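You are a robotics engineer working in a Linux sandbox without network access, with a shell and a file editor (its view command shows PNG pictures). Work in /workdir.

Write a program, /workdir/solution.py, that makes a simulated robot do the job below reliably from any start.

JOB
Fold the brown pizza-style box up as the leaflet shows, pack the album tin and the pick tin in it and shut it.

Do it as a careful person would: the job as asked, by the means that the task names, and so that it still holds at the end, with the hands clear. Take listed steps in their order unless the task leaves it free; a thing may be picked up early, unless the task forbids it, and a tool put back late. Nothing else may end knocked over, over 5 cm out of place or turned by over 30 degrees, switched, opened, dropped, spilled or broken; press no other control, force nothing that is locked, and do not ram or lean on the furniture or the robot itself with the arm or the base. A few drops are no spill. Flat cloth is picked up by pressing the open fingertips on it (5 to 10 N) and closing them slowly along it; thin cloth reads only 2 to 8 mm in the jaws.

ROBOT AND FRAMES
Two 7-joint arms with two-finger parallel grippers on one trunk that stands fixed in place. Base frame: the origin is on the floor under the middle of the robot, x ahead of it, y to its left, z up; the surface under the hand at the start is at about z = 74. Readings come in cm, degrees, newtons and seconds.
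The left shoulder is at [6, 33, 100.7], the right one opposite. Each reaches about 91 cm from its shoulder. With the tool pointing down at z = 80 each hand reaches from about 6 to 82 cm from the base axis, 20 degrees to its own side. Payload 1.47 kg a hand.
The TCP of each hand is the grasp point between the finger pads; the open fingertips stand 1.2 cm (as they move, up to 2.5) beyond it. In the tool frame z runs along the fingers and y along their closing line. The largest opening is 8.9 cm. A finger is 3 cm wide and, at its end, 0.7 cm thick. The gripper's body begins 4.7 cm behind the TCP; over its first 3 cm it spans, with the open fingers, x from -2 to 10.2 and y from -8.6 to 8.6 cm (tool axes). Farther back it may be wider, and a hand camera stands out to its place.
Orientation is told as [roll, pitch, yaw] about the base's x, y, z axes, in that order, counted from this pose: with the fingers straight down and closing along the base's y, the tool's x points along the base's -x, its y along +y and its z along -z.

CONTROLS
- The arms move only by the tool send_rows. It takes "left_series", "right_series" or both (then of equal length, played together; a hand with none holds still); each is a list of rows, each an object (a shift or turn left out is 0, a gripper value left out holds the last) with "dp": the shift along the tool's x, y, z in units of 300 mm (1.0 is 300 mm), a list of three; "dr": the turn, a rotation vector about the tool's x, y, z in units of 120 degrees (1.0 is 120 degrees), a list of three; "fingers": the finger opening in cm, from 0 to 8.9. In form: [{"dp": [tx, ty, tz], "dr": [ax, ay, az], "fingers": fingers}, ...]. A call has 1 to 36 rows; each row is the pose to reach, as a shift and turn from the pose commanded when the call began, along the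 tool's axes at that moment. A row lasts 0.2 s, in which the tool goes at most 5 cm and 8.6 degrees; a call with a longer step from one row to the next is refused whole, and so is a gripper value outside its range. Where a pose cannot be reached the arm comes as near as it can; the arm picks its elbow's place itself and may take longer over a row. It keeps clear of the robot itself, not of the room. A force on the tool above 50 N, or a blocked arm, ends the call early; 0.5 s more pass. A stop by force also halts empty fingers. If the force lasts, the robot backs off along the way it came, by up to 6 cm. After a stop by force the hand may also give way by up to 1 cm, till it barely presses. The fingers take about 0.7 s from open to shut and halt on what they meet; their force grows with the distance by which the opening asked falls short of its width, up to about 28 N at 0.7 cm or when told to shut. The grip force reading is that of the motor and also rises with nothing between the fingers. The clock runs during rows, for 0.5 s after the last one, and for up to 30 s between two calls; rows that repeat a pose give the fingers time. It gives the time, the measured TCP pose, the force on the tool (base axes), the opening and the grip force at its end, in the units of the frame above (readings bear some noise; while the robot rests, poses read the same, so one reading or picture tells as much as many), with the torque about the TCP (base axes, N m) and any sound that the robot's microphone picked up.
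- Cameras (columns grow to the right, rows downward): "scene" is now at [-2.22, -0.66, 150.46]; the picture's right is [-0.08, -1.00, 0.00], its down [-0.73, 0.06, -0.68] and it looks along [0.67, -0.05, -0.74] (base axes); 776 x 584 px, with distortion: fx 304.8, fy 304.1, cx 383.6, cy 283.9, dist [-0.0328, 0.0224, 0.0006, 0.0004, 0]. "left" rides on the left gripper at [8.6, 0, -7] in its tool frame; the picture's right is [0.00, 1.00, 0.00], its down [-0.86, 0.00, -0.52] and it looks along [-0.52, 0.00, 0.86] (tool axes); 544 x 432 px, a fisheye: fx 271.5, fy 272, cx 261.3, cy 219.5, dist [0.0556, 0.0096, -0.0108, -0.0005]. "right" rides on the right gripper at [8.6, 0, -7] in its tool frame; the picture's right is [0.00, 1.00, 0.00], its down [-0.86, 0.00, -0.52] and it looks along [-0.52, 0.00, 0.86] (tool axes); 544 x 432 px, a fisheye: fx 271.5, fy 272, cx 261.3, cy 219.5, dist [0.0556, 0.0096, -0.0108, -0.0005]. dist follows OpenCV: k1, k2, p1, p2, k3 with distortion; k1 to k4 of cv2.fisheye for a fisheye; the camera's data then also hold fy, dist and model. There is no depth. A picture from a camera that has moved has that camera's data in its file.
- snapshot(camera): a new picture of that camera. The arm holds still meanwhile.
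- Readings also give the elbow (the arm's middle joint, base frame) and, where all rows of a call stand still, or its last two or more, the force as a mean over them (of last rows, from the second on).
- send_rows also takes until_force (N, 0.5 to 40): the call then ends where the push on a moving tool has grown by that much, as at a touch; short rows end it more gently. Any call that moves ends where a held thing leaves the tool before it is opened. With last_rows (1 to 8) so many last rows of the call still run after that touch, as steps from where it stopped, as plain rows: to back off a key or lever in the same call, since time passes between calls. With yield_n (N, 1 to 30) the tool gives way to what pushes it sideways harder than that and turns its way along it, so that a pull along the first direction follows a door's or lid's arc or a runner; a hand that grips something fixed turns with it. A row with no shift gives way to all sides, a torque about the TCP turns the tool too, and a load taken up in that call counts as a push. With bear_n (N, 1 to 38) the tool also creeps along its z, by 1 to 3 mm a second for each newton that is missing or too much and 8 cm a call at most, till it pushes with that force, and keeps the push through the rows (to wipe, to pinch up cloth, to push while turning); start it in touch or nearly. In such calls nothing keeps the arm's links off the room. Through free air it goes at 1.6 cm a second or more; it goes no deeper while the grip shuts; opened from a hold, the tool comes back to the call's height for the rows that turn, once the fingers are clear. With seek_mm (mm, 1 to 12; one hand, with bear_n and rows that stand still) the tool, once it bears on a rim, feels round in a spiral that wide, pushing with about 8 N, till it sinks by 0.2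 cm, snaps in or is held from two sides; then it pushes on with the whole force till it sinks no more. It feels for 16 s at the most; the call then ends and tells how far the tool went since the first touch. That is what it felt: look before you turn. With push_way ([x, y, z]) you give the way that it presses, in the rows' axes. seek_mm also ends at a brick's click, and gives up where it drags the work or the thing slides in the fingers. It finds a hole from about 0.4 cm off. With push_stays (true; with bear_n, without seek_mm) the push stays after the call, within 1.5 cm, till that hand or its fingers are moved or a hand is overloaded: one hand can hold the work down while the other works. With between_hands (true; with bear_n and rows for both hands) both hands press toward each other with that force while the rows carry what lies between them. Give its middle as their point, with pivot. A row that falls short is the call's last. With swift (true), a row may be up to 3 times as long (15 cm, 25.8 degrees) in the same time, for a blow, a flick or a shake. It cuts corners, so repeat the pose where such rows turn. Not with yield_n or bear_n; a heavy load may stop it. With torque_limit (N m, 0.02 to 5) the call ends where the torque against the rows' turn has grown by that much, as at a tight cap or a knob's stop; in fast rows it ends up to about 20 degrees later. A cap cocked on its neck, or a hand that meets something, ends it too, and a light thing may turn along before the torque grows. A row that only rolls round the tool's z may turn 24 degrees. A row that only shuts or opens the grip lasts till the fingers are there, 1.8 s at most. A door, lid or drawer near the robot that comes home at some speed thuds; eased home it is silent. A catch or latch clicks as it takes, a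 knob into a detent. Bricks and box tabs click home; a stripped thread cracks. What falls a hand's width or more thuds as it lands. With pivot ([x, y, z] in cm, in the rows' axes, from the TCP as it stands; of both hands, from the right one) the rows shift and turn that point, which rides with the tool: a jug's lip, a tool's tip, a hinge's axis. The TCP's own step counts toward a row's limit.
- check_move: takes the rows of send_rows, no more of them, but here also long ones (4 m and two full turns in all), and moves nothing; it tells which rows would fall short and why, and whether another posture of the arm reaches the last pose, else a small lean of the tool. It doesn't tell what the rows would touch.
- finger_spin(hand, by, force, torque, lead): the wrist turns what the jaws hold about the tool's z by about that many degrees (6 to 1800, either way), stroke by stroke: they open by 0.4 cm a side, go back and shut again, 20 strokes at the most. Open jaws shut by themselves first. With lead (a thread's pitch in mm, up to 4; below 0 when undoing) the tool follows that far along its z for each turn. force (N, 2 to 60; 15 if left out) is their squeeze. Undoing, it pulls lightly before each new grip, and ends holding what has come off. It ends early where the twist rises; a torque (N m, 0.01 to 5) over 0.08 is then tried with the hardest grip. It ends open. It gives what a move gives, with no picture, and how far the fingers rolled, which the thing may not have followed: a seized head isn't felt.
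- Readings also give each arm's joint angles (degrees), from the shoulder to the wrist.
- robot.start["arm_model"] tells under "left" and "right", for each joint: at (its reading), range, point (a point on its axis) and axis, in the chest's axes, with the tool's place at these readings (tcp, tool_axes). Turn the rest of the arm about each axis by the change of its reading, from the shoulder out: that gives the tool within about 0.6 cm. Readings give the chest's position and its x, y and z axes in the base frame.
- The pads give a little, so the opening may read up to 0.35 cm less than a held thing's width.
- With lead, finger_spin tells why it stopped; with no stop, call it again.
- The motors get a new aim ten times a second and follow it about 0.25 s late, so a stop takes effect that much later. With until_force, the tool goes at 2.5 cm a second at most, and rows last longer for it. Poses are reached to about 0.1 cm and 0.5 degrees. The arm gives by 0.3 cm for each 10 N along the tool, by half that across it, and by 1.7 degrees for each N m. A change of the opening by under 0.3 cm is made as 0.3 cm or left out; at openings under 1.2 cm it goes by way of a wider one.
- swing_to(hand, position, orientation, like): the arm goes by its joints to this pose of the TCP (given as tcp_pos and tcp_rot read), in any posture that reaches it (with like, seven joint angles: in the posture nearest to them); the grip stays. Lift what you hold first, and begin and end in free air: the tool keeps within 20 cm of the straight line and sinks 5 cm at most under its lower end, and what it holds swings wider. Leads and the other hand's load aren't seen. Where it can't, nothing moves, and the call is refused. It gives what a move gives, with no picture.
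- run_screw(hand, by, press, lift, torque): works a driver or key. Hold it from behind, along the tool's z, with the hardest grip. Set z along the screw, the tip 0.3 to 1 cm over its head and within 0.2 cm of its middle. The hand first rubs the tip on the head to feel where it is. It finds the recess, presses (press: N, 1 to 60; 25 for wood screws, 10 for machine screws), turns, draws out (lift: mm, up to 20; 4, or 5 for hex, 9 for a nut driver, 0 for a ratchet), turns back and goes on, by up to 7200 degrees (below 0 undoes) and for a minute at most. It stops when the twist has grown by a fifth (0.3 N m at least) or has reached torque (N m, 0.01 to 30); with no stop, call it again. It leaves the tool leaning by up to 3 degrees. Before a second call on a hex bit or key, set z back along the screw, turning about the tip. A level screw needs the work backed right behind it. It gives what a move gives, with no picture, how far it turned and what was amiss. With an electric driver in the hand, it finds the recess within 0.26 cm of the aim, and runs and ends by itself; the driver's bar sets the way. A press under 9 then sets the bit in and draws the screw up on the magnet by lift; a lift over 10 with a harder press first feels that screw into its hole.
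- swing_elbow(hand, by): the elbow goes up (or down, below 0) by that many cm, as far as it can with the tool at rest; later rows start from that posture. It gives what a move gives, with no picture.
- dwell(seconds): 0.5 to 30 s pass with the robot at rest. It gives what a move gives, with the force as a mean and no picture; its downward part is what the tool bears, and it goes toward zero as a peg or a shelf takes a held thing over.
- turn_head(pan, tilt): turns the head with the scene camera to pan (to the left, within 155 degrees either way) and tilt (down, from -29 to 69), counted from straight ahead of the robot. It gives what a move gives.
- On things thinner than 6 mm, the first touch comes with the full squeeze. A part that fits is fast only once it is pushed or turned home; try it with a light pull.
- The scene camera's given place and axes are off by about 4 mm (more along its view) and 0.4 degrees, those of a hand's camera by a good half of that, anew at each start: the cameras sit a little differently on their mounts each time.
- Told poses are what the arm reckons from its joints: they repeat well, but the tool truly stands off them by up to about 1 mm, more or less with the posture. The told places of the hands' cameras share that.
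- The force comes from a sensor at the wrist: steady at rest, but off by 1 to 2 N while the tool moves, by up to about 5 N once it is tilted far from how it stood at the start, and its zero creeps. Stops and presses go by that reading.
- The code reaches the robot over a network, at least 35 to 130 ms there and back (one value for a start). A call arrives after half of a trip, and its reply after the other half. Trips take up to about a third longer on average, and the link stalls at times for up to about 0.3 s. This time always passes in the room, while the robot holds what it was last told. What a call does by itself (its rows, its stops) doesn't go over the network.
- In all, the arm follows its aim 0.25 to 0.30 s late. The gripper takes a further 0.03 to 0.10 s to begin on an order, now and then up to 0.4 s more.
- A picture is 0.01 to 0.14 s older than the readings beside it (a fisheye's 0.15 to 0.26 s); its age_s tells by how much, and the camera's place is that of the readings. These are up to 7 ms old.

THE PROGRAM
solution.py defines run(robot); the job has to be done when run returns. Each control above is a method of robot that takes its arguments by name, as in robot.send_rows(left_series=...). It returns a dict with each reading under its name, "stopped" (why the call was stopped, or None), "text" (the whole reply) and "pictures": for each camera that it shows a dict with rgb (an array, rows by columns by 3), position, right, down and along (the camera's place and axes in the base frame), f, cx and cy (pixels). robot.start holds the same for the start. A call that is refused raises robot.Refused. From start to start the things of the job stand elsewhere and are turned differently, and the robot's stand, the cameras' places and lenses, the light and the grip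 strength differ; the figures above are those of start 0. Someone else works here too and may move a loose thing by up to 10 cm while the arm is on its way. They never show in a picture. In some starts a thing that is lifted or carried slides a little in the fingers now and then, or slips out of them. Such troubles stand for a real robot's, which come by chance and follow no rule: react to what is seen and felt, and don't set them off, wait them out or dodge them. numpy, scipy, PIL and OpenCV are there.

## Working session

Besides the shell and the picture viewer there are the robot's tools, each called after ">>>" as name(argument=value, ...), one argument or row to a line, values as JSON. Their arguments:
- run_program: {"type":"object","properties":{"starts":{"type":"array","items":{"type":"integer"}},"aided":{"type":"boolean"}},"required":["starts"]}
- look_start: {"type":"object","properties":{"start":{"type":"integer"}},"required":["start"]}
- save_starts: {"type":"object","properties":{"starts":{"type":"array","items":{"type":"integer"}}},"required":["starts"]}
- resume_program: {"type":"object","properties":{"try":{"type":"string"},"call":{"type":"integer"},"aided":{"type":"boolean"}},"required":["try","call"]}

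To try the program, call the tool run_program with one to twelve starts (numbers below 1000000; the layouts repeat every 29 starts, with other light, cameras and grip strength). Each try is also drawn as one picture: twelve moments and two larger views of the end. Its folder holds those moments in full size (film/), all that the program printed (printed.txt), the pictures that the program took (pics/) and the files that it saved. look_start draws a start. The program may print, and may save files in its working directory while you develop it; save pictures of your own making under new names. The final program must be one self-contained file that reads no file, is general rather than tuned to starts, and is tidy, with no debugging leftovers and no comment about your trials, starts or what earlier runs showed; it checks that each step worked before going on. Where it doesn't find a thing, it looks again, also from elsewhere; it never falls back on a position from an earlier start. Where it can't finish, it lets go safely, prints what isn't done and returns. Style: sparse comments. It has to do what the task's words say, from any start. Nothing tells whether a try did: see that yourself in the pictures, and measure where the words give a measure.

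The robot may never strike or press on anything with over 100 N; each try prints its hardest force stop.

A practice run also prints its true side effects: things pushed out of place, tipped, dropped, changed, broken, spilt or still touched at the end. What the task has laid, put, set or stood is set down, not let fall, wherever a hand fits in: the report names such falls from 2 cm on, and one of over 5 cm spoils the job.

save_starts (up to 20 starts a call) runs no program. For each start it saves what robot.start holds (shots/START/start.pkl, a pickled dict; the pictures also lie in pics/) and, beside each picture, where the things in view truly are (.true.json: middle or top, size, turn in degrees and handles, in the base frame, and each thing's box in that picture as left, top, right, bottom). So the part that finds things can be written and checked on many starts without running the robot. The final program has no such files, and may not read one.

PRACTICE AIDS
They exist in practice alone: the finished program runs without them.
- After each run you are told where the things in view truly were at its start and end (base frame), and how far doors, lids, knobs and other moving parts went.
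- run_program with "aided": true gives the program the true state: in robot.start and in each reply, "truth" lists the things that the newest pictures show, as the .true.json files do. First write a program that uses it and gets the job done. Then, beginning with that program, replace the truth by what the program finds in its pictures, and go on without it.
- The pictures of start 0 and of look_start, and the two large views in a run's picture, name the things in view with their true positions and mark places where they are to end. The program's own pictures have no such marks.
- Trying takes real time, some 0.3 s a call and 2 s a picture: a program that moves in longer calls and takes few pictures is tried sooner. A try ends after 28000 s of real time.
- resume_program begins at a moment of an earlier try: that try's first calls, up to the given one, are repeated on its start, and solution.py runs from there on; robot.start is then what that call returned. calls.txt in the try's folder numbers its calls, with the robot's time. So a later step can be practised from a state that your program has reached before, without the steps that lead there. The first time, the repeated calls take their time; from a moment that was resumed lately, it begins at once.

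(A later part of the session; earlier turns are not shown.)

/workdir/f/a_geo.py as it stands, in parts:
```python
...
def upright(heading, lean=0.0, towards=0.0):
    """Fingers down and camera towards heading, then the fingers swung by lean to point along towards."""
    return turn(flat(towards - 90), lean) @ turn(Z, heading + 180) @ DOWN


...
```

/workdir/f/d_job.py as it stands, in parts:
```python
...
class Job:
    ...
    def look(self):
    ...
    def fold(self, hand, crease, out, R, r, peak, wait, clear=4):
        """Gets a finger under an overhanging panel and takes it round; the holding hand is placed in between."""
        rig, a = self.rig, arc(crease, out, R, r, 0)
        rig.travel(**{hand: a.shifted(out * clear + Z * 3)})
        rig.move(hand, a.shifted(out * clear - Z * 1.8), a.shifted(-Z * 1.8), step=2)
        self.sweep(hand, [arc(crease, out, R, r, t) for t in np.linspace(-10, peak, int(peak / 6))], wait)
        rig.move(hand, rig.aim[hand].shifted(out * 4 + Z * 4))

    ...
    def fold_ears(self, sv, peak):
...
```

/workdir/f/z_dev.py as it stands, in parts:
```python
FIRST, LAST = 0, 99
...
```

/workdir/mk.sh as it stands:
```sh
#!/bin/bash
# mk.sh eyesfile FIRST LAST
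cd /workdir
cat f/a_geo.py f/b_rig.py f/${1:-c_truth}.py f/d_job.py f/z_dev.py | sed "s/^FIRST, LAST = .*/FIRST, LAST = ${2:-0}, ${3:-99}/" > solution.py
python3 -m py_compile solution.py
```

```bash
cd /workdir; cat f/c_truth.py f/d_job.py f/z_dev.py
```

```text
import pickle, collections
np.set_printoptions(precision=2, suppress=True, linewidth=200)
_log = open('log.txt', 'w')
def print(*a):
    _log.write(' '.join(str(x) for x in a) + '\n'); _log.flush()
NAMES = {'right side': ('side', -1), 'left side': ('side', 1), 'right lid wing': ('wing', -1), 'left lid wing': ('wing', 1),
         'right front ear': ('ear', -1, 1), 'left front ear': ('ear', 1, 1), 'right back ear': ('ear', -1, -1), 'left back ear': ('ear', 1, -1),
         'front wall': 'front', 'wall top': 'top', 'inner wall': 'inner', 'back wall': 'back', 'lid': 'lid', 'lid flap': 'flap'}
SHORT = {v: k if ' ' not in k else ''.join(w[0] for w in k.split()) for k, v in NAMES.items()}
def read_truth(T, box, fold, tins):
    if isinstance(T, dict): T = T['things']
    T = {t['name'].replace('brown pizza-style box', '').strip(): t for t in T or []}
    for n, t in T.items():
        if n in NAMES: fold[NAMES[n]] = t['now']
        if n in ('album tin', 'pick tin'): tins[n] = (t['centre'], t['yaw'], t['tilt'])
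    if '' in T:
        c, yaw = T['']['centre'], T['']['yaw'] + 180
        for n in ('back wall', 'lid', 'front wall', 'inner wall', 'lid flap'):
            if n in T:
                yaw = bearing(np.array(T[n]['axis']) * (1 if n in ('front wall', 'inner wall') else -1)); break
        box = Frame(c[0], c[1], yaw); box.z = c[2]
    return box
def show(box, fold):
    return f"{box.o[0]:.2f} {box.o[1]:.2f} {box.yaw:.1f} " + ' '.join(f'{SHORT[k]}={v:.0f}' for k, v in sorted(fold.items(), key=lambda kv: SHORT[kv[0]]) if abs(v) > 1.5)
class Eyes:
    PEEK = True
    def __init__(self, rig):
        self.rig, self.fold, self.tins, self.box, self.n = rig, collections.defaultdict(float), {}, None, 0
    def snap(self, cam):
        r = self.rig.robot.snapshot(camera=cam)
        self.box = read_truth(r.get('truth'), self.box, self.fold, self.tins)
        p = dict(r['pictures'][cam]); p['png'] = cv2.imencode('.png', p.pop('rgb'))[1]
        return p
    def look(self, cams=HANDS):
        guess = self.box
        pics = {c: self.snap(c) for c in cams}
        self.n += 1
        pickle.dump(dict(pics=pics, box=(*self.box.o[:2], self.box.yaw), fold=dict(self.fold), tins=dict(self.tins), clock=self.rig.now['clock'], gap={h: self.rig.width(h) for h in HANDS}), open(f'look{self.n:02d}.pkl', 'wb'))
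        print(f"[{self.rig.now['clock']:.0f}] LOOK{self.n}", show(self.box, self.fold))
    def peek(self, hand, cam=None):
        if not self.PEEK: return
        r = self.rig.now; fold = {}
        box = read_truth(self.rig.robot.snapshot(camera=cam or hand).get('truth'), self.box, fold, {})
        print(f"   [{r['clock']:.0f}] {hand[0]} F{r[hand + '_wrist_force']} w{r[hand + '_width']} j3,4={r[hand + '_joint angles'][2]:.0f},{r[hand + '_joint angles'][3]:.0f} {r.get('heard') or ''}|", show(box, {k: v for k, v in fold.items() if abs(v - self.fold[k]) > 1.5}))
    def expect(self, box):
        self.box = box
    def tin(self, name, cam='scene'):
        self.look((cam,))
        return Frame(*self.tins[name][0][:2], self.tins[name][1])
    def survey(self):
        self.look(('scene',) + HANDS)
        im = self.rig.robot.start['pictures']['scene']
        return EDGE

def arc(crease, out, R, r, angle):
    """The shut fingers bearing on the underside of a panel that is folded by angle, r from its crease."""
    along, normal = (out * np.cos(a) + Z * np.sin(a) for a in np.radians([angle, angle - 90]))
    across = R[:, 0] * np.sign(R[2, 0] or 1)
    level = 180 - np.degrees(np.arccos(-R[2, 2]))
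    shift = np.interp(angle, [level - 35, level + 10], [-1, 1]) * (across @ along)
    return at(crease + Z * 0.15 + along * (r + HALF_FINGER * shift)
              + normal * (0.15 + HALF_FINGER * abs(across @ normal)), R)


def behind_ear(box, su, sv, angle):
    c, s = polar(1, angle)
    off = 0.15 + HALF_FINGER * abs(c) + 1.2 * abs(s)
    return at(box(su * (9.25 - 4 * s + off * c), sv * (7.3 + 4 * c + off * s), 1.3), upright(wrap(box.yaw, 180)))


def jaws(box, a, b):
    """The pose that puts the outer fingertip at a and the inner one at b, both given as (v, z)."""
    gap, tilt = np.linalg.norm(a - b), np.degrees(np.arctan2(b[1] - a[1], a[0] - b[0]))
    return at(box(0, *(a + b) / 2), upright(wrap(box.yaw, 180), tilt, box.yaw - 90), [0, 0, reach(gap)], gap)


def on_wall(wall, d):
    return np.array([7.7, 0.15]) + polar(d, wall) + polar(0.15, wall - 90)


def on_inner(roll, d):
    return np.array([7.7, 5.45]) + polar(0.7, 90 + roll / 2) + polar(d, 90 + roll) + polar(0.15, roll)


def on_lid(lid, d):
    return np.array([-7.6, 5.45]) + polar(d, 90 - lid) + polar(0.15, 180 - lid)


def on_flap(lid, flap, d):
    return np.array([-7.6, 5.45]) + polar(14.3, 90 - lid) + polar(d, 90 - lid - flap) + polar(0.15, 180 - lid - flap)


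class Job:
    def __init__(self, robot):
        self.rig = Rig(robot)
        self.eyes = Eyes(self.rig)
        self.edge = self.row = None

    @property
    def box(self):
        return self.eyes.box

    @property
    def facing(self):
        """1 when the front wall points to the robot's left, -1 when it points to its right."""
        return 1 if abs(self.box.yaw) < 90 else -1

    def lookouts(self):
        x, y, _ = self.box(0, -5)
        return {h: Pose([min(x + 4, 60), y + 17 * SIDE[h], TABLE + 23], upright(0), 0.0) for h in HANDS}

    def look(self):
        rig, poses = self.rig, self.lookouts()
        rig.rise(*HANDS, height=15)
        rig.travel(20, **poses)
        for h in HANDS:
            if rig.wound(h):
                rig.settle(h, poses[h])
        self.eyes.look()

    def hold(self, hand, u, v, force=15, lean=20):
        self.rig.travel(**{hand: at(self.box(u, v, 0.9), upright(0, lean, -90 * SIDE[hand]))})
        self.rig.press(hand, force, push_stays=True)

    def fold(self, hand, crease, out, R, r, peak, wait, clear=4):
        """Gets a finger under an overhanging panel and takes it round; the holding hand is placed in between."""
        rig, a = self.rig, arc(crease, out, R, r, 0)
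        rig.travel(**{hand: a.shifted(out * clear + Z * 3)})
        rig.move(hand, a.shifted(out * clear - Z * 1.8), a.shifted(-Z * 1.8), step=2)
        self.sweep(hand, [arc(crease, out, R, r, t) for t in np.linspace(-10, peak, int(peak / 6))], wait)
        rig.move(hand, rig.aim[hand].shifted(out * 4 + Z * 4))

    def sweep(self, hand, path, wait):
        self.rig.move(hand, *path)
        self.rig.wait(wait)
        self.eyes.peek(hand)
        self.rig.move(hand, *path[:int(len(path) * 0.4):-2])

    def drag(self, goal):
        rig, box = self.rig, self.box
        spin = wrap(goal.yaw - box.yaw)
        spots = sorted([box(0, 3, 0.6), box(0, -21, 0.6)], key=lambda p: -p[1])
        R = upright(wrap(box.yaw, 180))
        rig.travel(**{h: at(p, R, [0, 0, reach(8.9)], 8.9) for h, p in zip(HANDS, spots)})
        rig.play({h: [rig.aim[h]] * 4 for h in HANDS}, bear_n=10)
        for h in HANDS:
            rig.resync(h)
        n = int(max(np.linalg.norm(goal(0, v) - box(0, v)) for v in (3, -21))) + 1
        rig.play({h: [box.carried(rig.aim[h], box.towards(goal, k / n, spin)) for k in range(1, n + 1)]
                  for h in HANDS}, bear_n=10)
        self.eyes.expect(goal)

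    def carry(self, goal):
        """Pinches the near side and swings the box to the goal, its lid passing over the table's edge."""
        rig, box, w = self.rig, self.box, self.facing
        spin = wrap(goal.yaw - box.yaw)
        if abs(spin) > 90:
            spin = wrap(spin + 180) - 180 * w
        hand, other = HANDS[::w] if abs(spin) > 90 else HANDS
        rig.move(other, Pose([48, 48 * SIDE[other], TABLE + 23], upright(0)))
        R = upright(wrap(box.yaw, 180) + 90 * SIDE[hand])
        rig.travel(**{hand: at(box(-w * 9.3, -4, 2.2), R, gap=4.0)})
        rig.grip(hand, 0.0)
        start = rig.aim[hand].shifted(Z * 0.5)
        n = int(max(abs(spin) / 6, np.linalg.norm(goal.o - box.o))) + 3
        path = [box.carried(start, box.towards(goal, k, spin)).shifted(X * abs(spin) / 70 * np.sin(np.pi * k))
                for k in np.linspace(0, 1, n)]
        rig.move(hand, *path, path[-1].shifted(-Z * 0.5))
        rig.grip(hand, 3.5)
        rig.rise(hand)
        rig.move(hand, Pose([45, 15 * SIDE[hand], TABLE + 20], upright(0)))
        self.eyes.expect(goal)

    def bring(self, goal, slack=0.8):
        for _ in range(5):
            off = [self.box(0, v) - goal(0, v) for v in (15, -25)]
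            if all(abs(d[0]) < slack + 0.6 and abs(d[1]) < 2.5 for d in off):
                return
            (self.carry if self.eyes.fold["side", -self.facing] > 60 else self.drag)(goal)
            self.look()
        raise Trouble("the box won't stay where it is put")

    def station(self, facing):
        if facing == 1:
            return Frame(self.edge + 10, self.row + 6, 0)
        return Frame(self.edge + 7, self.row, 177)

    def fold_side(self):
        box, w = self.box, self.facing
        self.rig.travel(left=Pose([self.edge - 3, box.o[1] + 6, TABLE + 14], upright(0, 40, 0)))
        self.hold("right", 2 * w, -4 * w, lean=25)
        self.fold("left", box(-9.2 * w, 2.5 * w), -w * box.u, upright(0, 40, 0), 4.2, 142, 5)
        self.look()

    def fold_ears(self, sv, peak):
        hand, holder = HANDS[::-sv]
        self.hold(holder, 0, -3.5 * sv, lean=25)
        for su in (1, -1):
            path = [behind_ear(self.box, su, sv, t) for t in np.linspace(-20, peak, 22)]
            self.rig.travel(**{hand: path[0]})
            self.sweep(hand, path, 4)
            self.rig.rise(hand)
        self.look()

    def raise_front(self):
        R = upright(-100, 40, 80)
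        self.rig.travel(right=at(self.box(8.3, 24, 12), R))
        self.hold("left", -0.5, 10, force=18)
        self.fold("right", self.box(8.3, 13.2), self.box.v, R, 4.3, 120, 2)
        self.look()
        self.rig.travel(right=at(self.box(8.3, 24, 12), R))
        self.hold("left", -1, -4, lean=15)
        self.fold("right", self.box(8.3, 7.7), self.box.v, R, 4.0, 90, 2, clear=7.5)
        self.rig.move("right", self.rig.aim["right"].shifted(self.box.v * 5 + Z * 2))
        self.look()

    def roll_front(self):
        rig, box = self.rig, self.box
        steps = [np.r_[a, a + polar(gap, 125)] for a, gap in
                 ((np.array([14.5, 1.8]), 8.8), (np.array([10.8, 1.8]), 8.8), (on_wall(65, 4), 8.8),
                  (on_wall(88, 4.2), 8.8), (on_wall(88, 4.2), 5.8))]
        steps += [np.r_[on_wall(90, a), on_inner(roll, b)] for roll, a, b in
                  ((70, 3.8, 3.5), (90, 3.4, 3.5), (110, 3, 3.8), (125, 2.6, 4.1), (135, 2.2, 4.3),
                   (145, 1.6, 4.5), (155, 1.2, 4.6))]
        first = jaws(box, steps[0][:2], steps[0][2:])
        rig.travel(right=first.shifted(box.v * 3))
        self.hold("left", -1, -4, lean=15)
        rig.move("right", first)
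        for a, b in zip(steps, steps[1:]):
            rig.move("right", *[jaws(box, p[:2], p[2:]) for p in glide([a, b], 0.4)])
            self.eyes.peek("right", "left")
        rig.grip("right", 0.0)
        rig.sounds = ""
        for tilt in (-2, 12, -2, 12, -2, 12, -2, 10, -2, 0):
            R = upright(wrap(box.yaw, 180), tilt, box.yaw - 90)
            rig.move("right", at(box(0, 7.85 - rig.width("right") / 2, 1.3), R), angle=4)
            self.eyes.peek("right", "left")
        rig.grip("right", 3.0)
        self.look()

    def fold_wing(self):
        box, w = self.box, self.facing
        hand, holder = HANDS[::w]
        R = upright(0, 40, 0)
        self.rig.travel(**{holder: at(box(2 * w, -30, 18), upright(0)),
                           hand: at(box(-15 * w, -15, 12), R)})
        self.hold(holder, 2 * w, -22)
        self.fold(hand, box(-8.7 * w, -19.5), -w * box.u, R, 3.2, 165, 4)
        self.look()

    def fold_flap(self):
        R = upright(-100, 40, 80)
        self.rig.travel(right=at(self.box(-6, -37, 12), R))
        self.hold("left", 0, -19)
        self.fold("right", self.box(-6, -27.2), -self.box.v, R, 3.4, 95, 0.5)
        self.look()

    def raise_back(self):
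        rig, box, R = self.rig, self.box, upright(-100, 40, 80)
        crease, out = box(-6.3, -7.6), -box.v
        a = arc(crease, out, R, 17.5, 0)
        rig.travel(left=at(box(0, 7.35, 2.5), upright(box.yaw), gap=4.0), right=a.shifted(out * 7 + Z * 3))
        rig.grip("left", 0.0)
        rig.move("right", a.shifted(out * 7 - Z * 2.5), a.shifted(-Z * 2.5), step=2)
        rig.move("right", *[arc(crease, out, R, 17.5, t) for t in range(-4, 102, 5)])
        rig.wait(2)
        self.eyes.peek("right", "left")
        rig.move("right", *[arc(crease, out, R, 17.5, t) for t in range(95, 30, -5)])
        rig.move("right", rig.aim["right"].shifted(out * 8))
        rig.move("right", Pose([45, -35, TABLE + 22], R))
        goal = Frame(max(self.edge + 12, 50), 0, 0)
        there = box.carried(rig.aim["left"], goal)
        rig.move("left", rig.aim["left"].shifted(Z * 0.5), there.shifted(Z * 0.5), there, step=1.5)
        rig.grip("left", 3.5)
        self.eyes.expect(goal)
        self.look()

    def pull(self, hand, tin, height):
        """Draws a far tin nearer under a leaning fingertip."""
        rig, shoulder = self.rig, np.array([6, 33 * SIDE[hand], TABLE])
        goal = np.array([69.5, SIDE[hand] * max(13, SIDE[hand] * tin.o[1]), TABLE])

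        def over(p, z):
            heading = bearing(p - shoulder)
            lean = np.interp(np.linalg.norm(p - shoulder), [66, 84], [10, 38])
            return at(p + Z * z, upright(heading, lean, heading), [-HALF_FINGER, 0, 2.5], 2.0)

        rig.travel(20, **{hand: over(tin.o, height + 0.5)})
        rig.press(hand, 4)
        q = rig.aim[hand]
        z = (q.p + q.R @ [-HALF_FINGER, 0, 2.5])[2] - TABLE
        rig.attempt(hand, *[over(p, z) for p in glide([tin.o, goal], 1.0)], bear_n=4, push_way=(q.R.T @ -Z).tolist())
        rig.rise(hand)

    def pack(self, name):
        rig, (_, width, height), (u, v) = self.rig, TINS[name], PLACES[name]
        tin = self.eyes.tin(name)
        hand = "left" if tin.o[1] > -4 else "right"
        if np.linalg.norm(tin.o - [6, 33 * SIDE[hand], TABLE]) > 69:
            self.pull(hand, tin, height)
            tin = self.eyes.tin(name, hand)
        heading = wrap(tin.yaw, 180)
        rig.travel(20, **{hand: at(tin.o + Z * 0.3, upright(heading), [0, 0, reach(width)], 8.5)})
        rig.grip(hand, 0.0)
        other = HANDS[hand == "left"]
        rig.move(other, Pose([48, 40 * SIDE[other], TABLE + 25], upright(0)))
        q = at(self.box(u, v, 0.9), upright(self.box.yaw + 90 * np.sign(heading)), [0, 0, reach(width)])
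        gate = Pose(self.box(16, 0, 9.5), q.R)
        rig.move(hand, rig.aim[hand].shifted(Z * 7), gate, q.shifted(Z * 6.3), q, step=3)
        rig.attempt(hand, q.shifted(-Z * 0.6), step=0.3, until_force=3)
        rig.grip(hand, width + 1)
        self.look()

    def shut(self):
        rig, box = self.rig, self.box
        R = upright(box.yaw - 90, 40, box.yaw + 90)
        crease, hinge, out = box(-1.5, -7.6), box(-1.5, -7.6, 5.3), -box.v
        a = arc(crease, out, R, 17.5, 25)
        rig.travel(23, right=a.shifted(out * 7))
        rig.travel(left=at(box(0, 7.35, 6.1), upright(box.yaw + 90, 55, box.yaw - 90), [HALF_FINGER, 0, 2.45]))
        rig.press("left", 8, push_stays=True)
        rig.move("right", a, *[arc(crease, out, R, 17.5, t) for t in range(30, 91, 10)], step=2)
        rig.move("right", *[arc(hinge, out, R, 12.2 - t / 24, 90 + t) for t in range(8, 59, 10)], step=1)
        self.eyes.peek("right", "left")

        def cage(lid, flap, tilt=None):
            a = on_flap(lid, flap, 2.3)
            if tilt is not None:
                return jaws(box, a, a + polar(4, 180 - tilt))
            c, s = polar(2.3, flap)
            return jaws(box, a, on_lid(lid, 14.3 + c - np.sqrt(16 - s * s)))

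        def home(lid, tilt):
            b = on_lid(lid, 10.8)
            return jaws(box, b - polar(4, 180 - tilt), b)

        rig.resync("left")
        off, q = rig.aim["left"], cage(58, 50, 22)
        rig.move("left", off.shifted(Z + box.v), off.shifted(2 * Z + 7 * box.v), step=1.5)
        rig.move("left", q.shifted(9 * box.v + 4 * Z), q.shifted(4 * Z))
        rig.move("left", q, cage(61, 62, 22), step=0.8)
        self.eyes.peek("left", "right")
        stop = at(box(0, -7.8, 2.5), upright(box.yaw - 90), [-HALF_FINGER, 0, 2.45])
        rig.move("right", rig.aim["right"].shifted(out * 10), stop.shifted(out * 2))
        rig.move("right", stop, step=0.7)
        self.eyes.peek("left", "right")
        for q in [cage(*k) for k in ((62, 65), (63, 80), (65, 93), (68, 102), (72, 103), (76, 101))] + \
                 [home(*k) for k in ((79, 19), (82, 13), (85, 6), (88, 0), (89.5, -3))]:
            rig.move("left", q, step=0.4, angle=4)
            self.eyes.peek("left", "right")
        rig.wait(3)
        rig.move("left", rig.aim["left"].shifted(Z * 2), step=0.4)
        rig.move("right", stop.shifted(out * 3), step=0.7)
        self.look()

    def survey(self):
        rig = self.rig
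        for h in HANDS:
            rig.settle(h, Pose([50, 28 * SIDE[h], TABLE + 26], upright(0)))
        self.edge, corner = self.eyes.survey()
        self.row = np.clip(corner - 25, -17, -11)

    def sides(self):
        for _ in range(2):
            self.bring(self.station(self.facing))
            self.fold_side()
            if self.eyes.fold["side", self.facing] < 60 or self.facing == 1:
                self.bring(self.station(-self.facing))

    def steps(self):
        return [self.survey, self.sides,
                lambda: self.fold_ears(1, 148), lambda: self.fold_ears(-1, 160),
                lambda: self.bring(self.station(-1), 0.2), self.raise_front, self.roll_front, self.fold_wing,
                lambda: self.bring(Frame(self.edge + 7, 10, -6)), self.fold_wing, self.fold_flap, self.raise_back,
                lambda: self.pack("album tin"), lambda: self.pack("pick tin"), self.shut]

TINS = {"album tin": (9.4, 5.4, 1.8), "pick tin": (6.0, 4.4, 1.6)}
PLACES = {"album tin": (-3.4, -0.8), "pick tin": (4.0, -1.5)}

FIRST, LAST = 0, 99
EDGE = (39.5, 18.5)
def run(robot):
    job = Job(robot)
    if FIRST:
        job.edge, job.row = EDGE[0], np.clip(EDGE[1] - 25, -17, -11)
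        job.eyes.look(('scene',) + HANDS)
    for i, step in enumerate(job.steps()):
        if FIRST <= i <= LAST:
            print(f"[{job.rig.now['clock']:.0f}] STEP {i} {step.__name__}")
            step()
```

```bash
cd /workdir; ls runs | tail -5; tail -15 runs/043_start0/calls.txt; cat p.sh; ls runs/043_start0; tail -30 runs/043_start0/log.txt; cat tools.py
```

```text
039_start0
040_start0
041_start0
042_start0
043_start0
185 298.7 s send_rows
186 300.7 s send_rows
187 302.3 s send_rows
188 304.7 s send_rows
189 306.2 s send_rows
190 312.2 s send_rows
191 316.7 s dwell
192 316.8 s snapshot
193 319.0 s send_rows
194 320.1 s send_rows
195 321.2 s send_rows
196 324.2 s send_rows
197 324.2 s snapshot
198 324.3 s snapshot
199 326.3 s send_rows
#!/bin/bash
d=$(ls -d runs/* | tail -1); [ -n "$1" ] && d=$(ls -d runs/$1*)
echo $d; (cat $d/log.txt; tail -n 2 $d/printed.txt) 2>/dev/null | grep -v '^[. ]*$' | grep -v "stops so far" | sed 's/the force on the tool changed.*/TOUCH/' | cut -c1-${2:-200}
calls.txt
film
film.png
log.txt
look01.pkl
look02.pkl
look03.pkl
look04.pkl
look05.pkl
look06.pkl
look07.pkl
look08.pkl
look09.pkl
look10.pkl
look11.pkl
look12.pkl
look13.pkl
pics
printed.txt
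solution.py
[221] LOOK10 47.00 -11.30 176.6 lbe=91 lfe=85 rbe=88 rfe=83 rs=76 wt=62
   [239] r F[0.4, -4.7, -2.4] w0.0 j3,4=3,158 | 47.20 -11.40 176.0 bw=2 fw=86 lfe=97 ls=76 rfe=97 wt=56
[249] LOOK11 47.10 -11.30 176.0 fw=45 lbe=91 lfe=85 rbe=88 rfe=83 rs=76 wt=56
[249] STEP 6 roll_front
   [259] r F[0.3, -1.2, 0.3] w8.77 j3,4=-2,137 | 47.20 -11.50 176.0 ls=76 wt=62
   [261] r F[0.6, -2.0, -1.3] w8.81 j3,4=-1,138 | 47.30 -11.50 176.0 fw=64 ls=76 wt=62
   [262] r F[0.5, -4.4, -2.2] w8.87 j3,4=-0,138 | 47.30 -11.50 176.0 fw=85 lfe=96 ls=76 rfe=96
   [264] r F[-0.1, -3.3, 1.8] w5.85 j3,4=-1,138 | 47.30 -11.50 176.0 fw=87 lfe=96 ls=77 rfe=96 wt=53
   [266] r F[0.7, -2.5, 1.0] w5.07 j3,4=1,139 | 47.30 -11.50 176.0 fw=89 lfe=104 ls=79 rfe=104 rs=79 wt=64
   [267] r F[-0.5, -3.3, 6.1] w4.73 j3,4=2,140 | 47.30 -11.50 176.0 fw=92 iw=7 lfe=111 ls=84 rfe=111 rs=84 wt=71
   [269] r F[-2.7, -2.8, 10.6] w4.76 j3,4=2,140 | 47.30 -11.50 176.0 fw=91 iw=15 lfe=110 ls=90 rfe=110 rs=90 wt=81
   [270] r F[-7.7, -5.0, 21.1] w4.69 j3,4=-0,139 | 47.30 -11.50 176.0 fw=91 iw=41 lfe=108 ls=90 rfe=108 rs=90 wt=66
   [274] r F[-0.7, -4.3, 3.6] w4.05 j3,4=-2,138 | 47.30 -11.50 176.0 fw=89 iw=40 lfe=90 ls=89 rfe=91 rs=89 wt=90
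   [275] r F[-0.3, -4.6, 5.2] w3.6 j3,4=-3,138 | 47.30 -11.50 176.0 fw=90 iw=43 lfe=92 ls=90 rfe=92 rs=90 wt=96
   [277] r F[1.1, -4.6, 4.6] w3.2 j3,4=-4,137 | 47.30 -11.50 176.0 fw=90 iw=52 lfe=91 ls=90 rfe=91 rs=90 wt=97
   [279] r F[-2.2, -8.0, 10.4] w2.35 j3,4=-6,136 | 47.30 -11.50 176.0 fw=90 iw=66 lfe=90 ls=90 rfe=90 rs=90 wt=93
   [280] r F[-3.2, -7.7, 12.7] w1.97 j3,4=1,140 | 47.30 -11.40 176.0 fw=89 iw=80 lfe=90 ls=89 rfe=90 rs=89 wt=85
   [282] r F[-0.8, -6.9, 7.0] w2.01 j3,4=-6,136 | 47.30 -11.40 176.0 fw=90 iw=86 lfe=91 ls=89 rfe=91 rs=89 wt=80
   [284] r F[-0.7, -6.4, 9.1] w1.53 j3,4=1,140 | 47.40 -11.40 176.0 fw=89 iw=100 lfe=90 ls=88 rfe=90 rs=88 wt=72
   [285] r F[-0.4, -7.3, 6.6] w1.43 j3,4=-6,136 | 47.40 -11.40 176.0 fw=90 iw=103 lfe=91 ls=88 rfe=91 rs=88 wt=70
   [287] r F[1.9, 0.4, 5.2] w1.53 j3,4=1,140 | 47.40 -11.40 176.0 fw=89 iw=104 lfe=90 ls=88 rfe=90 rs=88 wt=68
   [288] r F[2.2, -8.2, 1.8] w1.16 j3,4=-5,136 | 47.40 -11.40 176.0 fw=90 iw=109 lfe=91 ls=88 rfe=91 rs=88 wt=69
   [289] r F[2.8, 1.6, 2.5] w1.43 j3,4=0,140 | 47.40 -11.40 176.0 fw=90 iw=106 lfe=90 ls=88 rfe=90 rs=88 wt=68
   [291] r F[1.2, -8.3, 2.4] w0.95 j3,4=-5,136 | 47.40 -11.40 176.0 fw=90 iw=108 lfe=90 ls=88 rfe=90 rs=88 wt=72
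   [292] r F[3.0, -3.7, 0.1] w0.92 j3,4=-4,137 | 47.40 -11.40 176.0 fw=90 iw=108 lfe=90 ls=88 rfe=90 rs=88 wt=72
[296] LOOK12 47.30 -11.30 176.0 fw=90 iw=99 lbe=91 lfe=90 rbe=88 rfe=90 rs=89 wt=80
[296] STEP 7 fold_wing
   [317] r F[-2.2, -0.4, 3.2] w0.0 j3,4=30,121 | 47.60 -11.40 175.4 llw=155 ls=89
[324] LOOK13 47.50 -11.40 176.0 fw=90 iw=99 lbe=91 lfe=90 llw=90 rbe=88 rfe=90 rs=89 wt=80
[324] STEP 8 <lambda>
import numpy as np, cv2, json
from PIL import Image
def load(path):
    c=json.load(open(path[:-4]+'.json'))
    for k in ('position','right','down','along','dist'): c[k]=np.array(c[k],float)
    c['rgb']=np.array(Image.open(path).convert('RGB')); return c
def project(c,P):
    d=np.asarray(P,float)-c['position']
    x,y,z=d@c['right'],d@c['down'],d@c['along']; k=c['dist']
    if c['model']=='fisheye':
        r=np.hypot(x,y)+1e-9; t=np.arctan2(r,z); t2=t*t
        s=t*(1+t2*(k[0]+t2*(k[1]+t2*(k[2]+t2*k[3]))))/r
        a,b=x*s,y*s
    else:
        x,y=x/z,y/z; r2=x*x+y*y; s=1+r2*(k[0]+r2*(k[1]+r2*k[4]))
        a=x*s+2*k[2]*x*y+k[3]*(r2+2*x*x); b=y*s+k[2]*(r2+2*y*y)+2*k[3]*x*y
    return np.stack([c['cx']+c['f']*a,c['cy']+c['fy']*b],-1)
def rect(c,o,ex,ey,xr,yr,res):
    xs=np.arange(xr[0],xr[1],1/res)+.5/res; ys=np.arange(yr[0],yr[1],1/res)+.5/res
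    X,Y=np.meshgrid(xs,ys)
    P=np.array(o)+X[...,None]*np.array(ex)+Y[...,None]*np.array(ey)
    uv=project(c,P).astype(np.float32)
    return cv2.remap(c['rgb'],uv[...,0],uv[...,1],cv2.INTER_CUBIC)
def grid(im,xr,yr,res,step=1,lab=2):
    im=im.copy(); ov=im.copy()
    for x in np.arange(np.ceil(xr[0]),xr[1],step):
        i=int(round((x-xr[0])*res)); cv2.line(ov,(i,0),(i,im.shape[0]),(0,0,255) if x%5 else (255,0,0),1)
    for y in np.arange(np.ceil(yr[0]),yr[1],step):
        i=int(round((y-yr[0])*res)); cv2.line(ov,(0,i),(im.shape[1],i),(0,0,255) if y%5 else (255,0,0),1)
    im=cv2.addWeighted(im,.75,ov,.25,0)
    for x in np.arange(np.ceil(xr[0]),xr[1],step):
        if x%lab==0: cv2.putText(im,f'{x:.0f}',(int((x-xr[0])*res)-6,12),0,.4,(255,0,0),1)
    for y in np.arange(np.ceil(yr[0]),yr[1],step):
        if y%lab==0: cv2.putText(im,f'{y:.0f}',(0,int((y-yr[0])*res)+4),0,.4,(255,0,0),1)
    return im
```

```bash
cd /workdir; python3 - <<'E'
s=open('f/d_job.py').read()
s=s.replace("self.edge = self.row = None\n","self.edge = self.row = None\n        self.raised = set()\n")
s=s.replace('(self.carry if self.eyes.fold["side", -self.facing] > 60 else self.drag)(goal)','(self.carry if -self.facing in self.raised else self.drag)(goal)')
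s=s.replace('''upright(0, 40, 0), 4.2, 142, 5)
        self.look()''','''upright(0, 40, 0), 4.2, 142, 5)
        self.raised.add(-w)
        self.look()''')
s=s.replace('if self.eyes.fold["side", self.facing] < 60 or self.facing == 1:','if len(self.raised) < 2 or self.facing == 1:')
s=s.replace("self.fold_ears(-1, 160)","self.fold_ears(-1, 166)")
open('f/d_job.py','w').write(s)
s=open('f/z_dev.py').read()
s=s.replace("    if FIRST:\n","    if FIRST:\n        job.raised = {1, -1}\n")
open('f/z_dev.py','w').write(s)
E
./mk.sh c_truth 8 99; cat runs/043_start0/log.txt | head -40
```

```text
[0] STEP 0 survey
[8] LOOK1 61.20 -7.50 0.6 
[8] STEP 1 sides
[19] LOOK2 51.90 -5.80 0.0 
[28] LOOK3 50.20 -5.40 0.0 
   [50] l F[-3.4, -0.2, 0.2] w0.0 j3,4=22,130 | 50.70 -5.30 -0.6 rbe=-2 rfe=-2 rs=136
[56] LOOK4 50.60 -5.40 -0.6 rs=79
[79] LOOK5 46.60 -11.20 177.1 rs=79
   [99] l F[-3.9, 0.0, 0.4] w0.0 j3,4=36,124 | 47.00 -11.10 176.6 lbe=-4 lfe=-4 ls=136
[107] LOOK6 46.90 -11.20 176.6 rs=79
[107] STEP 2 <lambda>
   [125] r F[0.8, -1.0, 0.3] w0.0 j3,4=14,145 | 47.00 -11.40 176.6 lfe=148 ls=80
   [140] r F[-0.2, -0.6, 0.4] w0.0 j3,4=9,124 | 47.10 -11.40 176.6 lfe=85 ls=75 rfe=144
[147] LOOK7 47.00 -11.30 176.6 lfe=85 rfe=83 rs=75
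[147] STEP 3 <lambda>
   [163] l F[0.8, 0.3, -0.1] w0.0 j3,4=18,114 | 47.20 -11.30 176.0 lbe=158 ls=77
   [178] l F[-0.3, 0.3, -0.3] w0.0 j3,4=14,88 | 47.20 -11.30 176.0 lbe=91 ls=76 rbe=153 rs=77
[184] LOOK8 47.10 -11.30 176.0 lbe=91 lfe=85 rbe=88 rfe=83 rs=76
[184] STEP 4 <lambda>
[194] LOOK9 46.80 -11.10 176.6 lbe=91 lfe=85 rbe=88 rfe=83 rs=76
[194] STEP 5 raise_front
   [213] r F[-1.6, -5.5, 0.0] w0.0 j3,4=-0,158 | 47.10 -11.40 176.6 iw=9 ls=76 wt=112
[221] LOOK10 47.00 -11.30 176.6 lbe=91 lfe=85 rbe=88 rfe=83 rs=76 wt=62
   [239] r F[0.4, -4.7, -2.4] w0.0 j3,4=3,158 | 47.20 -11.40 176.0 bw=2 fw=86 lfe=97 ls=76 rfe=97 wt=56
[249] LOOK11 47.10 -11.30 176.0 fw=45 lbe=91 lfe=85 rbe=88 rfe=83 rs=76 wt=56
[249] STEP 6 roll_front
   [259] r F[0.3, -1.2, 0.3] w8.77 j3,4=-2,137 | 47.20 -11.50 176.0 ls=76 wt=62
   [261] r F[0.6, -2.0, -1.3] w8.81 j3,4=-1,138 | 47.30 -11.50 176.0 fw=64 ls=76 wt=62
   [262] r F[0.5, -4.4, -2.2] w8.87 j3,4=-0,138 | 47.30 -11.50 176.0 fw=85 lfe=96 ls=76 rfe=96
   [264] r F[-0.1, -3.3, 1.8] w5.85 j3,4=-1,138 | 47.30 -11.50 176.0 fw=87 lfe=96 ls=77 rfe=96 wt=53
   [266] r F[0.7, -2.5, 1.0] w5.07 j3,4=1,139 | 47.30 -11.50 176.0 fw=89 lfe=104 ls=79 rfe=104 rs=79 wt=64
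   [267] r F[-0.5, -3.3, 6.1] w4.73 j3,4=2,140 | 47.30 -11.50 176.0 fw=92 iw=7 lfe=111 ls=84 rfe=111 rs=84 wt=71
   [269] r F[-2.7, -2.8, 10.6] w4.76 j3,4=2,140 | 47.30 -11.50 176.0 fw=91 iw=15 lfe=110 ls=90 rfe=110 rs=90 wt=81
   [270] r F[-7.7, -5.0, 21.1] w4.69 j3,4=-0,139 | 47.30 -11.50 176.0 fw=91 iw=41 lfe=108 ls=90 rfe=108 rs=90 wt=66
   [274] r F[-0.7, -4.3, 3.6] w4.05 j3,4=-2,138 | 47.30 -11.50 176.0 fw=89 iw=40 lfe=90 ls=89 rfe=91 rs=89 wt=90
   [275] r F[-0.3, -4.6, 5.2] w3.6 j3,4=-3,138 | 47.30 -11.50 176.0 fw=90 iw=43 lfe=92 ls=90 rfe=92 rs=90 wt=96
   [277] r F[1.1, -4.6, 4.6] w3.2 j3,4=-4,137 | 47.30 -11.50 176.0 fw=90 iw=52 lfe=91 ls=90 rfe=91 rs=90 wt=97
   [279] r F[-2.2, -8.0, 10.4] w2.35 j3,4=-6,136 | 47.30 -11.50 176.0 fw=90 iw=66 lfe=90 ls=90 rfe=90 rs=90 wt=93
   [280] r F[-3.2, -7.7, 12.7] w1.97 j3,4=1,140 | 47.30 -11.40 176.0 fw=89 iw=80 lfe=90 ls=89 rfe=90 rs=89 wt=85
   [282] r F[-0.8, -6.9, 7.0] w2.01 j3,4=-6,136 | 47.30 -11.40 176.0 fw=90 iw=86 lfe=91 ls=89 rfe=91 rs=89 wt=80
```

>>> resume_program(
  try="043_start0",
  call=198,
  aided=true,
)

```text
start 0: the program ran to its end; ended at 545 s after 132 calls; force stops 0; side effects: none; picture: runs/044_start0/film.png
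truly, at the start (base frame, cm): brown pizza-style box middle [61.2, -7.5, 74.1], turned -179.0 degrees; album tin middle [82.6, 0.3, 74.9], turned -102.0 degrees; brown pizza-style box inside top [61.2, -7.6, 74.3], turned -179.0 degrees; pick tin middle [81.2, -20.4, 74.8], turned 120.0 degrees; brown pizza-style box right lid wing middle [50.7, -28.1, 74.1], turned to 0.0 degrees (shut 90.0, open 0.0); brown pizza-style box right back ear middle [49.5, -17.9, 74.1], turned to 0.0 degrees (shut 90.0, open 0.0); brown pizza-style box right front ear middle [49.2, 2.6, 74.1], turned to -0.0 degrees (shut 90.0, open 0.0); brown pizza-style box lid middle [61.4, -27.6, 74.1], turned to 0.0 degrees (shut 90.0, open 0.0); brown pizza-style box inner wall middle [61.0, 8.8, 74.1], turned to -0.0 degrees (shut 90.0, open 0.0); brown pizza-style box wall top middle [61.0, 5.8, 74.1], turned to -0.0 degrees (shut 90.0, open 0.0); brown pizza-style box lid flap middle [61.5, -36.9, 74.1], turned to 0.0 degrees (shut 90.0, open 0.0); brown pizza-style box front wall middle [61.0, 2.9, 74.1], turned to -0.0 degrees (shut 90.0, open 0.0); brown pizza-style box back wall middle [61.3, -17.8, 74.1], turned to -0.0 degrees (shut 90.0, open 0.0); brown pizza-style box right side middle [49.3, -7.6, 74.1], turned to -0.0 degrees (shut 90.0, open 0.0); brown pizza-style box left lid wing middle [72.1, -27.8, 74.1], turned to 0.0 degrees (shut 90.0, open 0.0); brown pizza-style box left front ear middle [72.8, 2.9, 74.1], turned to -0.0 degrees (shut 90.0, open 0.0)
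truly, at the end (base frame, cm): brown pizza-style box middle [51.4, 0.4, 74.1], turned -179.0 degrees; brown pizza-style box wall top middle [51.4, 7.8, 79.4], turned to 94.5 degrees (shut 90.0, open 0.0); brown pizza-style box lid flap middle [51.4, 6.9, 79.3], turned to 92.3 degrees (shut 90.0, open 0.0); brown pizza-style box front wall middle [51.4, 8.1, 76.8], turned to 89.5 degrees (shut 90.0, open 0.0); brown pizza-style box lid middle [51.4, -0.4, 80.5], turned to 84.8 degrees (shut 90.0, open 0.0); brown pizza-style box inner wall middle [51.4, 7.4, 76.8], turned to 84.7 degrees (shut 90.0, open 0.0); brown pizza-style box left lid wing middle [60.2, 0.3, 78.5], turned to 89.5 degrees (shut 90.0, open 0.0); brown pizza-style box left side middle [60.6, 0.5, 76.8], turned to 89.8 degrees (shut 90.0, open 0.0); brown pizza-style box back wall middle [51.5, -7.4, 76.8], turned to 87.0 degrees (shut 90.0, open 0.0); brown pizza-style box left back ear middle [57.7, -6.8, 76.8], turned to 89.4 degrees (shut 90.0, open 0.0); brown pizza-style box right lid wing middle [42.8, 0.1, 78.5], turned to 92.6 degrees (shut 90.0, open 0.0); brown pizza-style box right side middle [42.3, 0.4, 76.8], turned to 89.8 degrees (shut 90.0, open 0.0); mallet stick middle [75.8, 27.6, 75.9], turned -90.0 degrees; mallet stick middle [75.8, 32.5, 75.9], turned -90.0 degrees; stick rest middle [75.8, 30.0, 75.0], turned -90.0 degrees; mallet head middle [69.8, 39.5, 75.1], turned 90.0 degrees
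truly, parts that move: brown pizza-style box right lid wing turns from 90 (shut) to 0 (open) degrees: 0 at the start, 0 to 159.8 on the way, 92.6 at the end; brown pizza-style box right back ear turns from 90 (shut) to 0 (open) degrees: 0 at the start, -2.4 to 152.9 on the way, 89.4 at the end; brown pizza-style box right front ear turns from 90 (shut) to 0 (open) degrees: -0 at the start, -2.4 to 144.6 on the way, 89.6 at the end; brown pizza-style box lid turns from 90 (shut) to 0 (open) degrees: 0 at the start, -0.1 to 84.8 on the way, 84.8 at the end; brown pizza-style box inner wall turns from 90 (shut) to 0 (open) degrees: -0 at the start, -0 to 108.9 on the way, 84.7 at the end; brown pizza-style box wall top turns from 90 (shut) to 0 (open) degrees: -0 at the start, -0 to 112 on the way, 94.5 at the end; brown pizza-style box lid flap turns from 90 (shut) to 0 (open) degrees: 0 at the start, 0 to 99 on the way, 92.3 at the end; brown pizza-style box front wall turns from 90 (shut) to 0 (open) degrees: -0 at the start, -0 to 92.1 on the way, 89.5 at the end
```

```bash
cd /workdir; ./p.sh
```

```text
runs/044_start0
[324] LOOK1 47.50 -11.40 176.0 fw=90 iw=99 lbe=91 lfe=90 llw=90 rbe=88 rfe=90 rs=89 wt=80
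[324] STEP 8 <lambda>
[347] LOOK2 46.50 10.10 -5.8 fw=90 iw=99 lbe=91 lfe=90 llw=90 ls=90 rbe=88 rfe=90 rs=89 wt=80
[347] STEP 9 fold_wing
   [368] l F[-2.4, -0.3, 1.5] w0.0 j3,4=124,131 | 46.80 10.20 -5.8 rlw=160
[376] LOOK3 46.80 10.20 -5.8 fw=90 iw=99 lbe=91 lfe=90 llw=90 ls=90 rbe=88 rfe=90 rlw=93 rs=89 wt=80
[376] STEP 10 fold_flap
   [392] r F[0.3, -4.0, -0.7] w0.0 j3,4=9,157 | 46.90 10.10 -5.8 lf=99
[402] LOOK4 46.90 10.10 -5.8 fw=90 iw=99 lbe=91 lf=51 lfe=90 llw=90 ls=90 rbe=88 rfe=90 rlw=93 rs=89 wt=80
[402] STEP 11 raise_back
   [418] r F[1.3, -2.1, 0.7] w0.0 j3,4=31,139 | 46.90 10.10 -5.8 bw=90 lid=14 rbe=90
[433] LOOK5 51.50 0.10 0.0 bw=39 fw=90 iw=98 lbe=91 lf=51 lfe=90 llw=90 ls=90 rbe=88 rfe=90 rlw=93 rs=89 wt=82
[433] STEP 12 <lambda>
[433] LOOK6 51.50 0.10 0.0 bw=39 fw=90 iw=98 lbe=91 lf=51 lfe=90 llw=90 ls=90 rbe=88 rfe=90 rlw=93 rs=89 wt=82
[443] LOOK7 51.50 0.10 0.0 bw=39 fw=90 iw=98 lbe=91 lf=51 lfe=90 llw=90 ls=90 rbe=88 rfe=90 rlw=93 rs=89 wt=82
[463] LOOK8 51.50 0.10 0.0 bw=39 fw=90 iw=98 lbe=91 lf=51 lfe=90 llw=90 ls=90 rbe=88 rfe=90 rlw=93 rs=89 wt=82
[463] STEP 13 <lambda>
[463] LOOK9 51.50 0.10 0.0 bw=39 fw=90 iw=98 lbe=91 lf=51 lfe=90 llw=90 ls=90 rbe=88 rfe=90 rlw=93 rs=89 wt=82
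[472] LOOK10 51.50 0.10 0.0 bw=39 fw=90 iw=98 lbe=91 lf=51 lfe=90 llw=90 ls=90 rbe=88 rfe=90 rlw=93 rs=89 wt=82
[491] LOOK11 51.50 0.10 0.0 bw=39 fw=90 iw=98 lbe=91 lf=51 lfe=90 llw=90 ls=90 rbe=88 rfe=90 rlw=93 rs=89 wt=82
[491] STEP 14 shut
   [508] r F[1.5, -2.0, 1.1] w0.0 j3,4=3,122 | 51.50 0.10 0.0 bw=90 lid=58 rbe=90
   [516] l F[-0.8, 1.2, 1.3] w4.01 j3,4=6,121 | 51.60 0.00 0.0 bw=90 lf=61 lid=62
   [519] l F[-0.5, 1.5, 0.0] w4.01 j3,4=5,121 | 51.60 0.10 0.0 bw=90 lf=65 lid=62
   [521] l F[-1.5, 1.1, 1.1] w4.05 j3,4=1,112 | 51.60 0.20 0.0 bw=90 lf=63 lid=64
   [522] l F[0.2, 2.3, 0.8] w4.05 j3,4=2,114 | 51.60 0.20 0.0 bw=90 lf=73 lid=66
   [523] l F[-0.7, 4.2, 1.5] w4.08 j3,4=3,116 | 51.60 0.10 0.0 bw=89 lf=86 lid=69
   [524] l F[0.0, 4.6, 1.9] w4.11 j3,4=4,118 | 51.60 0.10 -0.6 bw=89 lf=89 lid=72
   [525] l F[-4.0, 4.6, 11.1] w4.22 j3,4=6,120 | 51.60 0.10 -0.6 bw=88 lf=90 lid=73
   [527] l F[-5.9, 4.7, 18.3] w4.52 j3,4=9,122 | 51.60 0.10 -0.6 bw=88 iw=89 lf=90 lid=74 wt=90
   [528] l F[-8.8, 3.8, 23.4] w4.45 j3,4=8,121 | 51.60 0.10 -0.6 bw=88 iw=88 lf=90 lid=74 wt=91
   [529] l F[-9.7, 2.0, 30.4] w4.25 j3,4=6,119 | 51.60 0.10 -0.6 bw=86 iw=88 lbe=89 lf=88 lid=76 wt=92
   [530] l F[-11.0, -1.4, 35.9] w4.73 j3,4=2,115 | 51.60 0.10 -0.6 bw=88 iw=86 lf=90 lid=74 wt=94
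   [531] l F[-9.8, -2.2, 38.1] w5.13 j3,4=-1,111 | 51.70 0.10 -0.6 bw=90 iw=84 lf=94 lid=71 rbe=90 wt=95
   [532] l F[-8.1, -4.6, 36.0] w5.47 j3,4=-2,109 | 51.70 0.10 -0.6 bw=90 iw=84 lf=94 lid=71 rbe=90 wt=95
[545] LOOK12 51.40 0.40 0.6 bw=87 fw=90 iw=85 lbe=89 lf=92 lfe=90 lid=85 llw=90 ls=90 rbe=89 rfe=90 rlw=93 rs=90 wt=94
```

View /workdir/runs/044_start0/film.png

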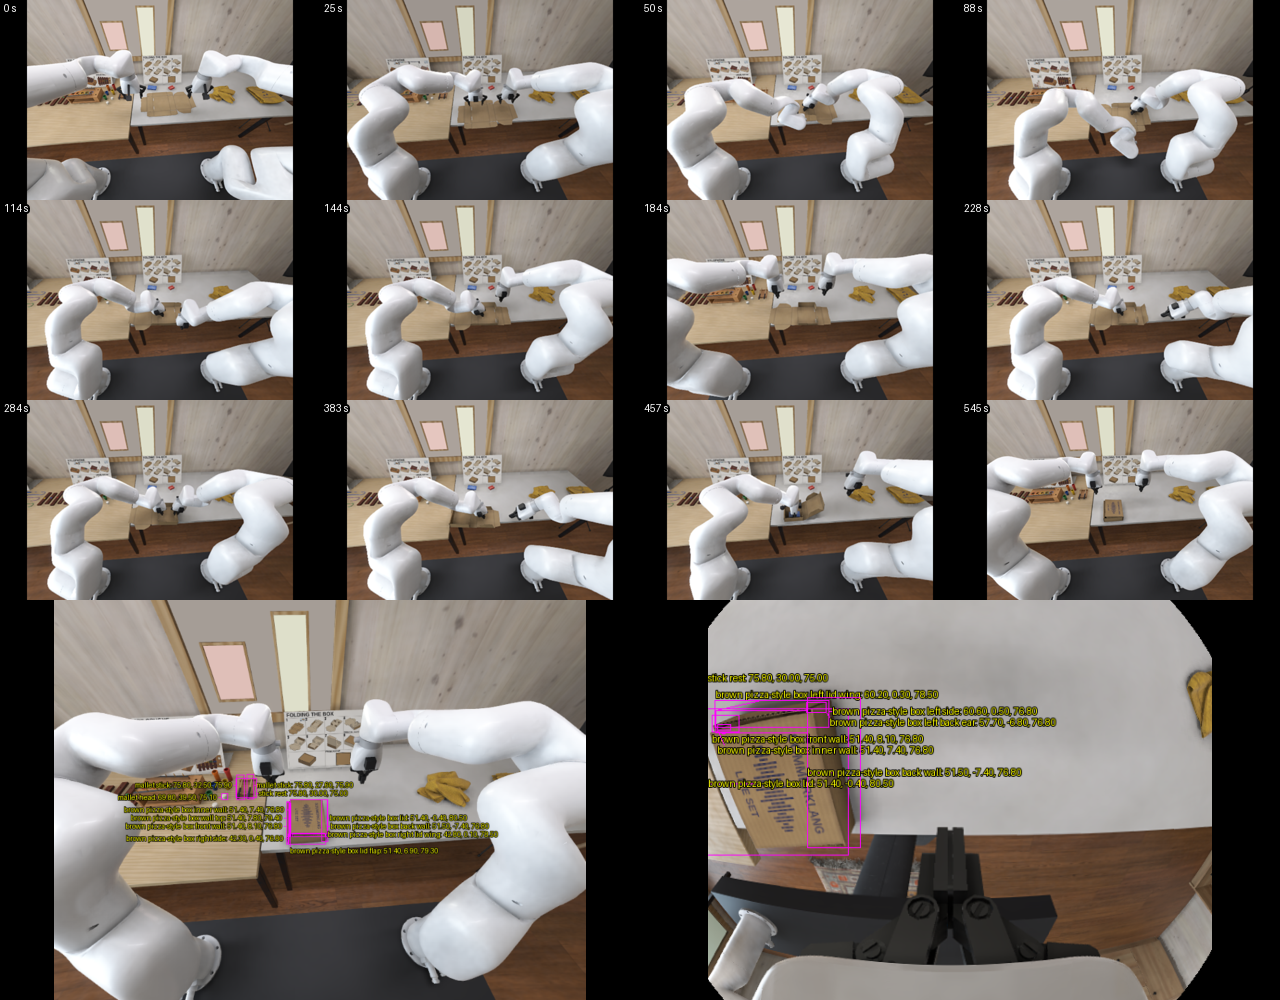

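```bash
cd /workdir; ls runs/044_start0/pics | tail -30 | tr '\n' ' '; cat mont.py; tail -62 runs/044_start0/calls.txt | tr '\n' ';'
```

```text
341_right.json 341_right.png 345_right.json 345_right.png 347_right.json 347_right.png 349_right.json 349_right.png 351_right.json 351_right.png 353_right.json 353_right.png 355_right.json 355_right.png 357_right.json 357_right.png 359_right.json 359_right.png 361_right.json 361_right.png 363_right.json 363_right.png 365_right.json 365_right.png 367_right.json 367_right.png 374_left.json 374_left.png 375_right.json 375_right.png import sys
from PIL import Image, ImageDraw
def mont(files,out,cols=2,scale=1.5,rot=0):
    ims=[Image.open(f).convert('RGB') for f in files]
    ims=[im.rotate(rot) for im in ims]
    w=int(544*scale);h=int(432*scale)
    W=Image.new('RGB',(w*cols,h*((len(ims)+cols-1)//cols)))
    for i,(im,f) in enumerate(zip(ims,files)):
        s=min(w/im.width,h/im.height)
        im=im.resize((int(im.width*s),int(im.height*s)),Image.LANCZOS)
        ImageDraw.Draw(im).text((3,3),f.split('/')[-1],fill=(255,0,0))
        W.paste(im,(w*(i%cols),h*(i//cols)))
    W.save(out)
if __name__=='__main__':
    mont(sys.argv[4:],sys.argv[1],int(sys.argv[2]),float(sys.argv[3]))
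269 463.3 s send_rows;270 463.4 s snapshot;271 463.4 s snapshot;272 463.5 s snapshot;273 466.5 s send_rows;274 468.0 s send_rows;275 471.0 s send_rows;276 472.2 s send_rows;277 472.2 s snapshot;278 476.0 s send_rows;279 477.7 s send_rows;280 479.6 s send_rows;281 483.8 s send_rows;282 485.0 s send_rows;283 486.0 s send_rows;284 487.3 s send_rows;285 490.7 s send_rows;286 490.7 s snapshot;287 490.8 s snapshot;288 494.8 s send_rows;289 498.3 s send_rows;290 499.9 s send_rows;291 503.9 s send_rows;292 507.6 s send_rows;293 507.7 s snapshot;294 509.5 s send_rows;295 513.6 s send_rows;296 515.6 s send_rows;297 515.6 s snapshot;298 517.9 s send_rows;299 519.1 s send_rows;300 519.1 s snapshot;301 520.7 s send_rows;302 520.8 s snapshot;303 521.8 s send_rows;304 521.8 s snapshot;305 522.8 s send_rows;306 522.8 s snapshot;307 523.8 s send_rows;308 523.9 s snapshot;309 525.0 s send_rows;310 525.1 s snapshot;311 526.8 s send_rows;312 526.8 s snapshot;313 527.6 s send_rows;314 527.6 s snapshot;315 528.6 s send_rows;316 528.7 s snapshot;317 529.6 s send_rows;318 529.7 s snapshot;319 531.2 s send_rows;320 531.2 s snapshot;321 532.0 s send_rows;322 532.0 s snapshot;323 535.6 s dwell;324 536.5 s send_rows;325 538.9 s send_rows;326 540.4 s send_rows;327 541.6 s send_rows;328 545.0 s send_rows;329 545.0 s snapshot;330 545.1 s snapshot;
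```

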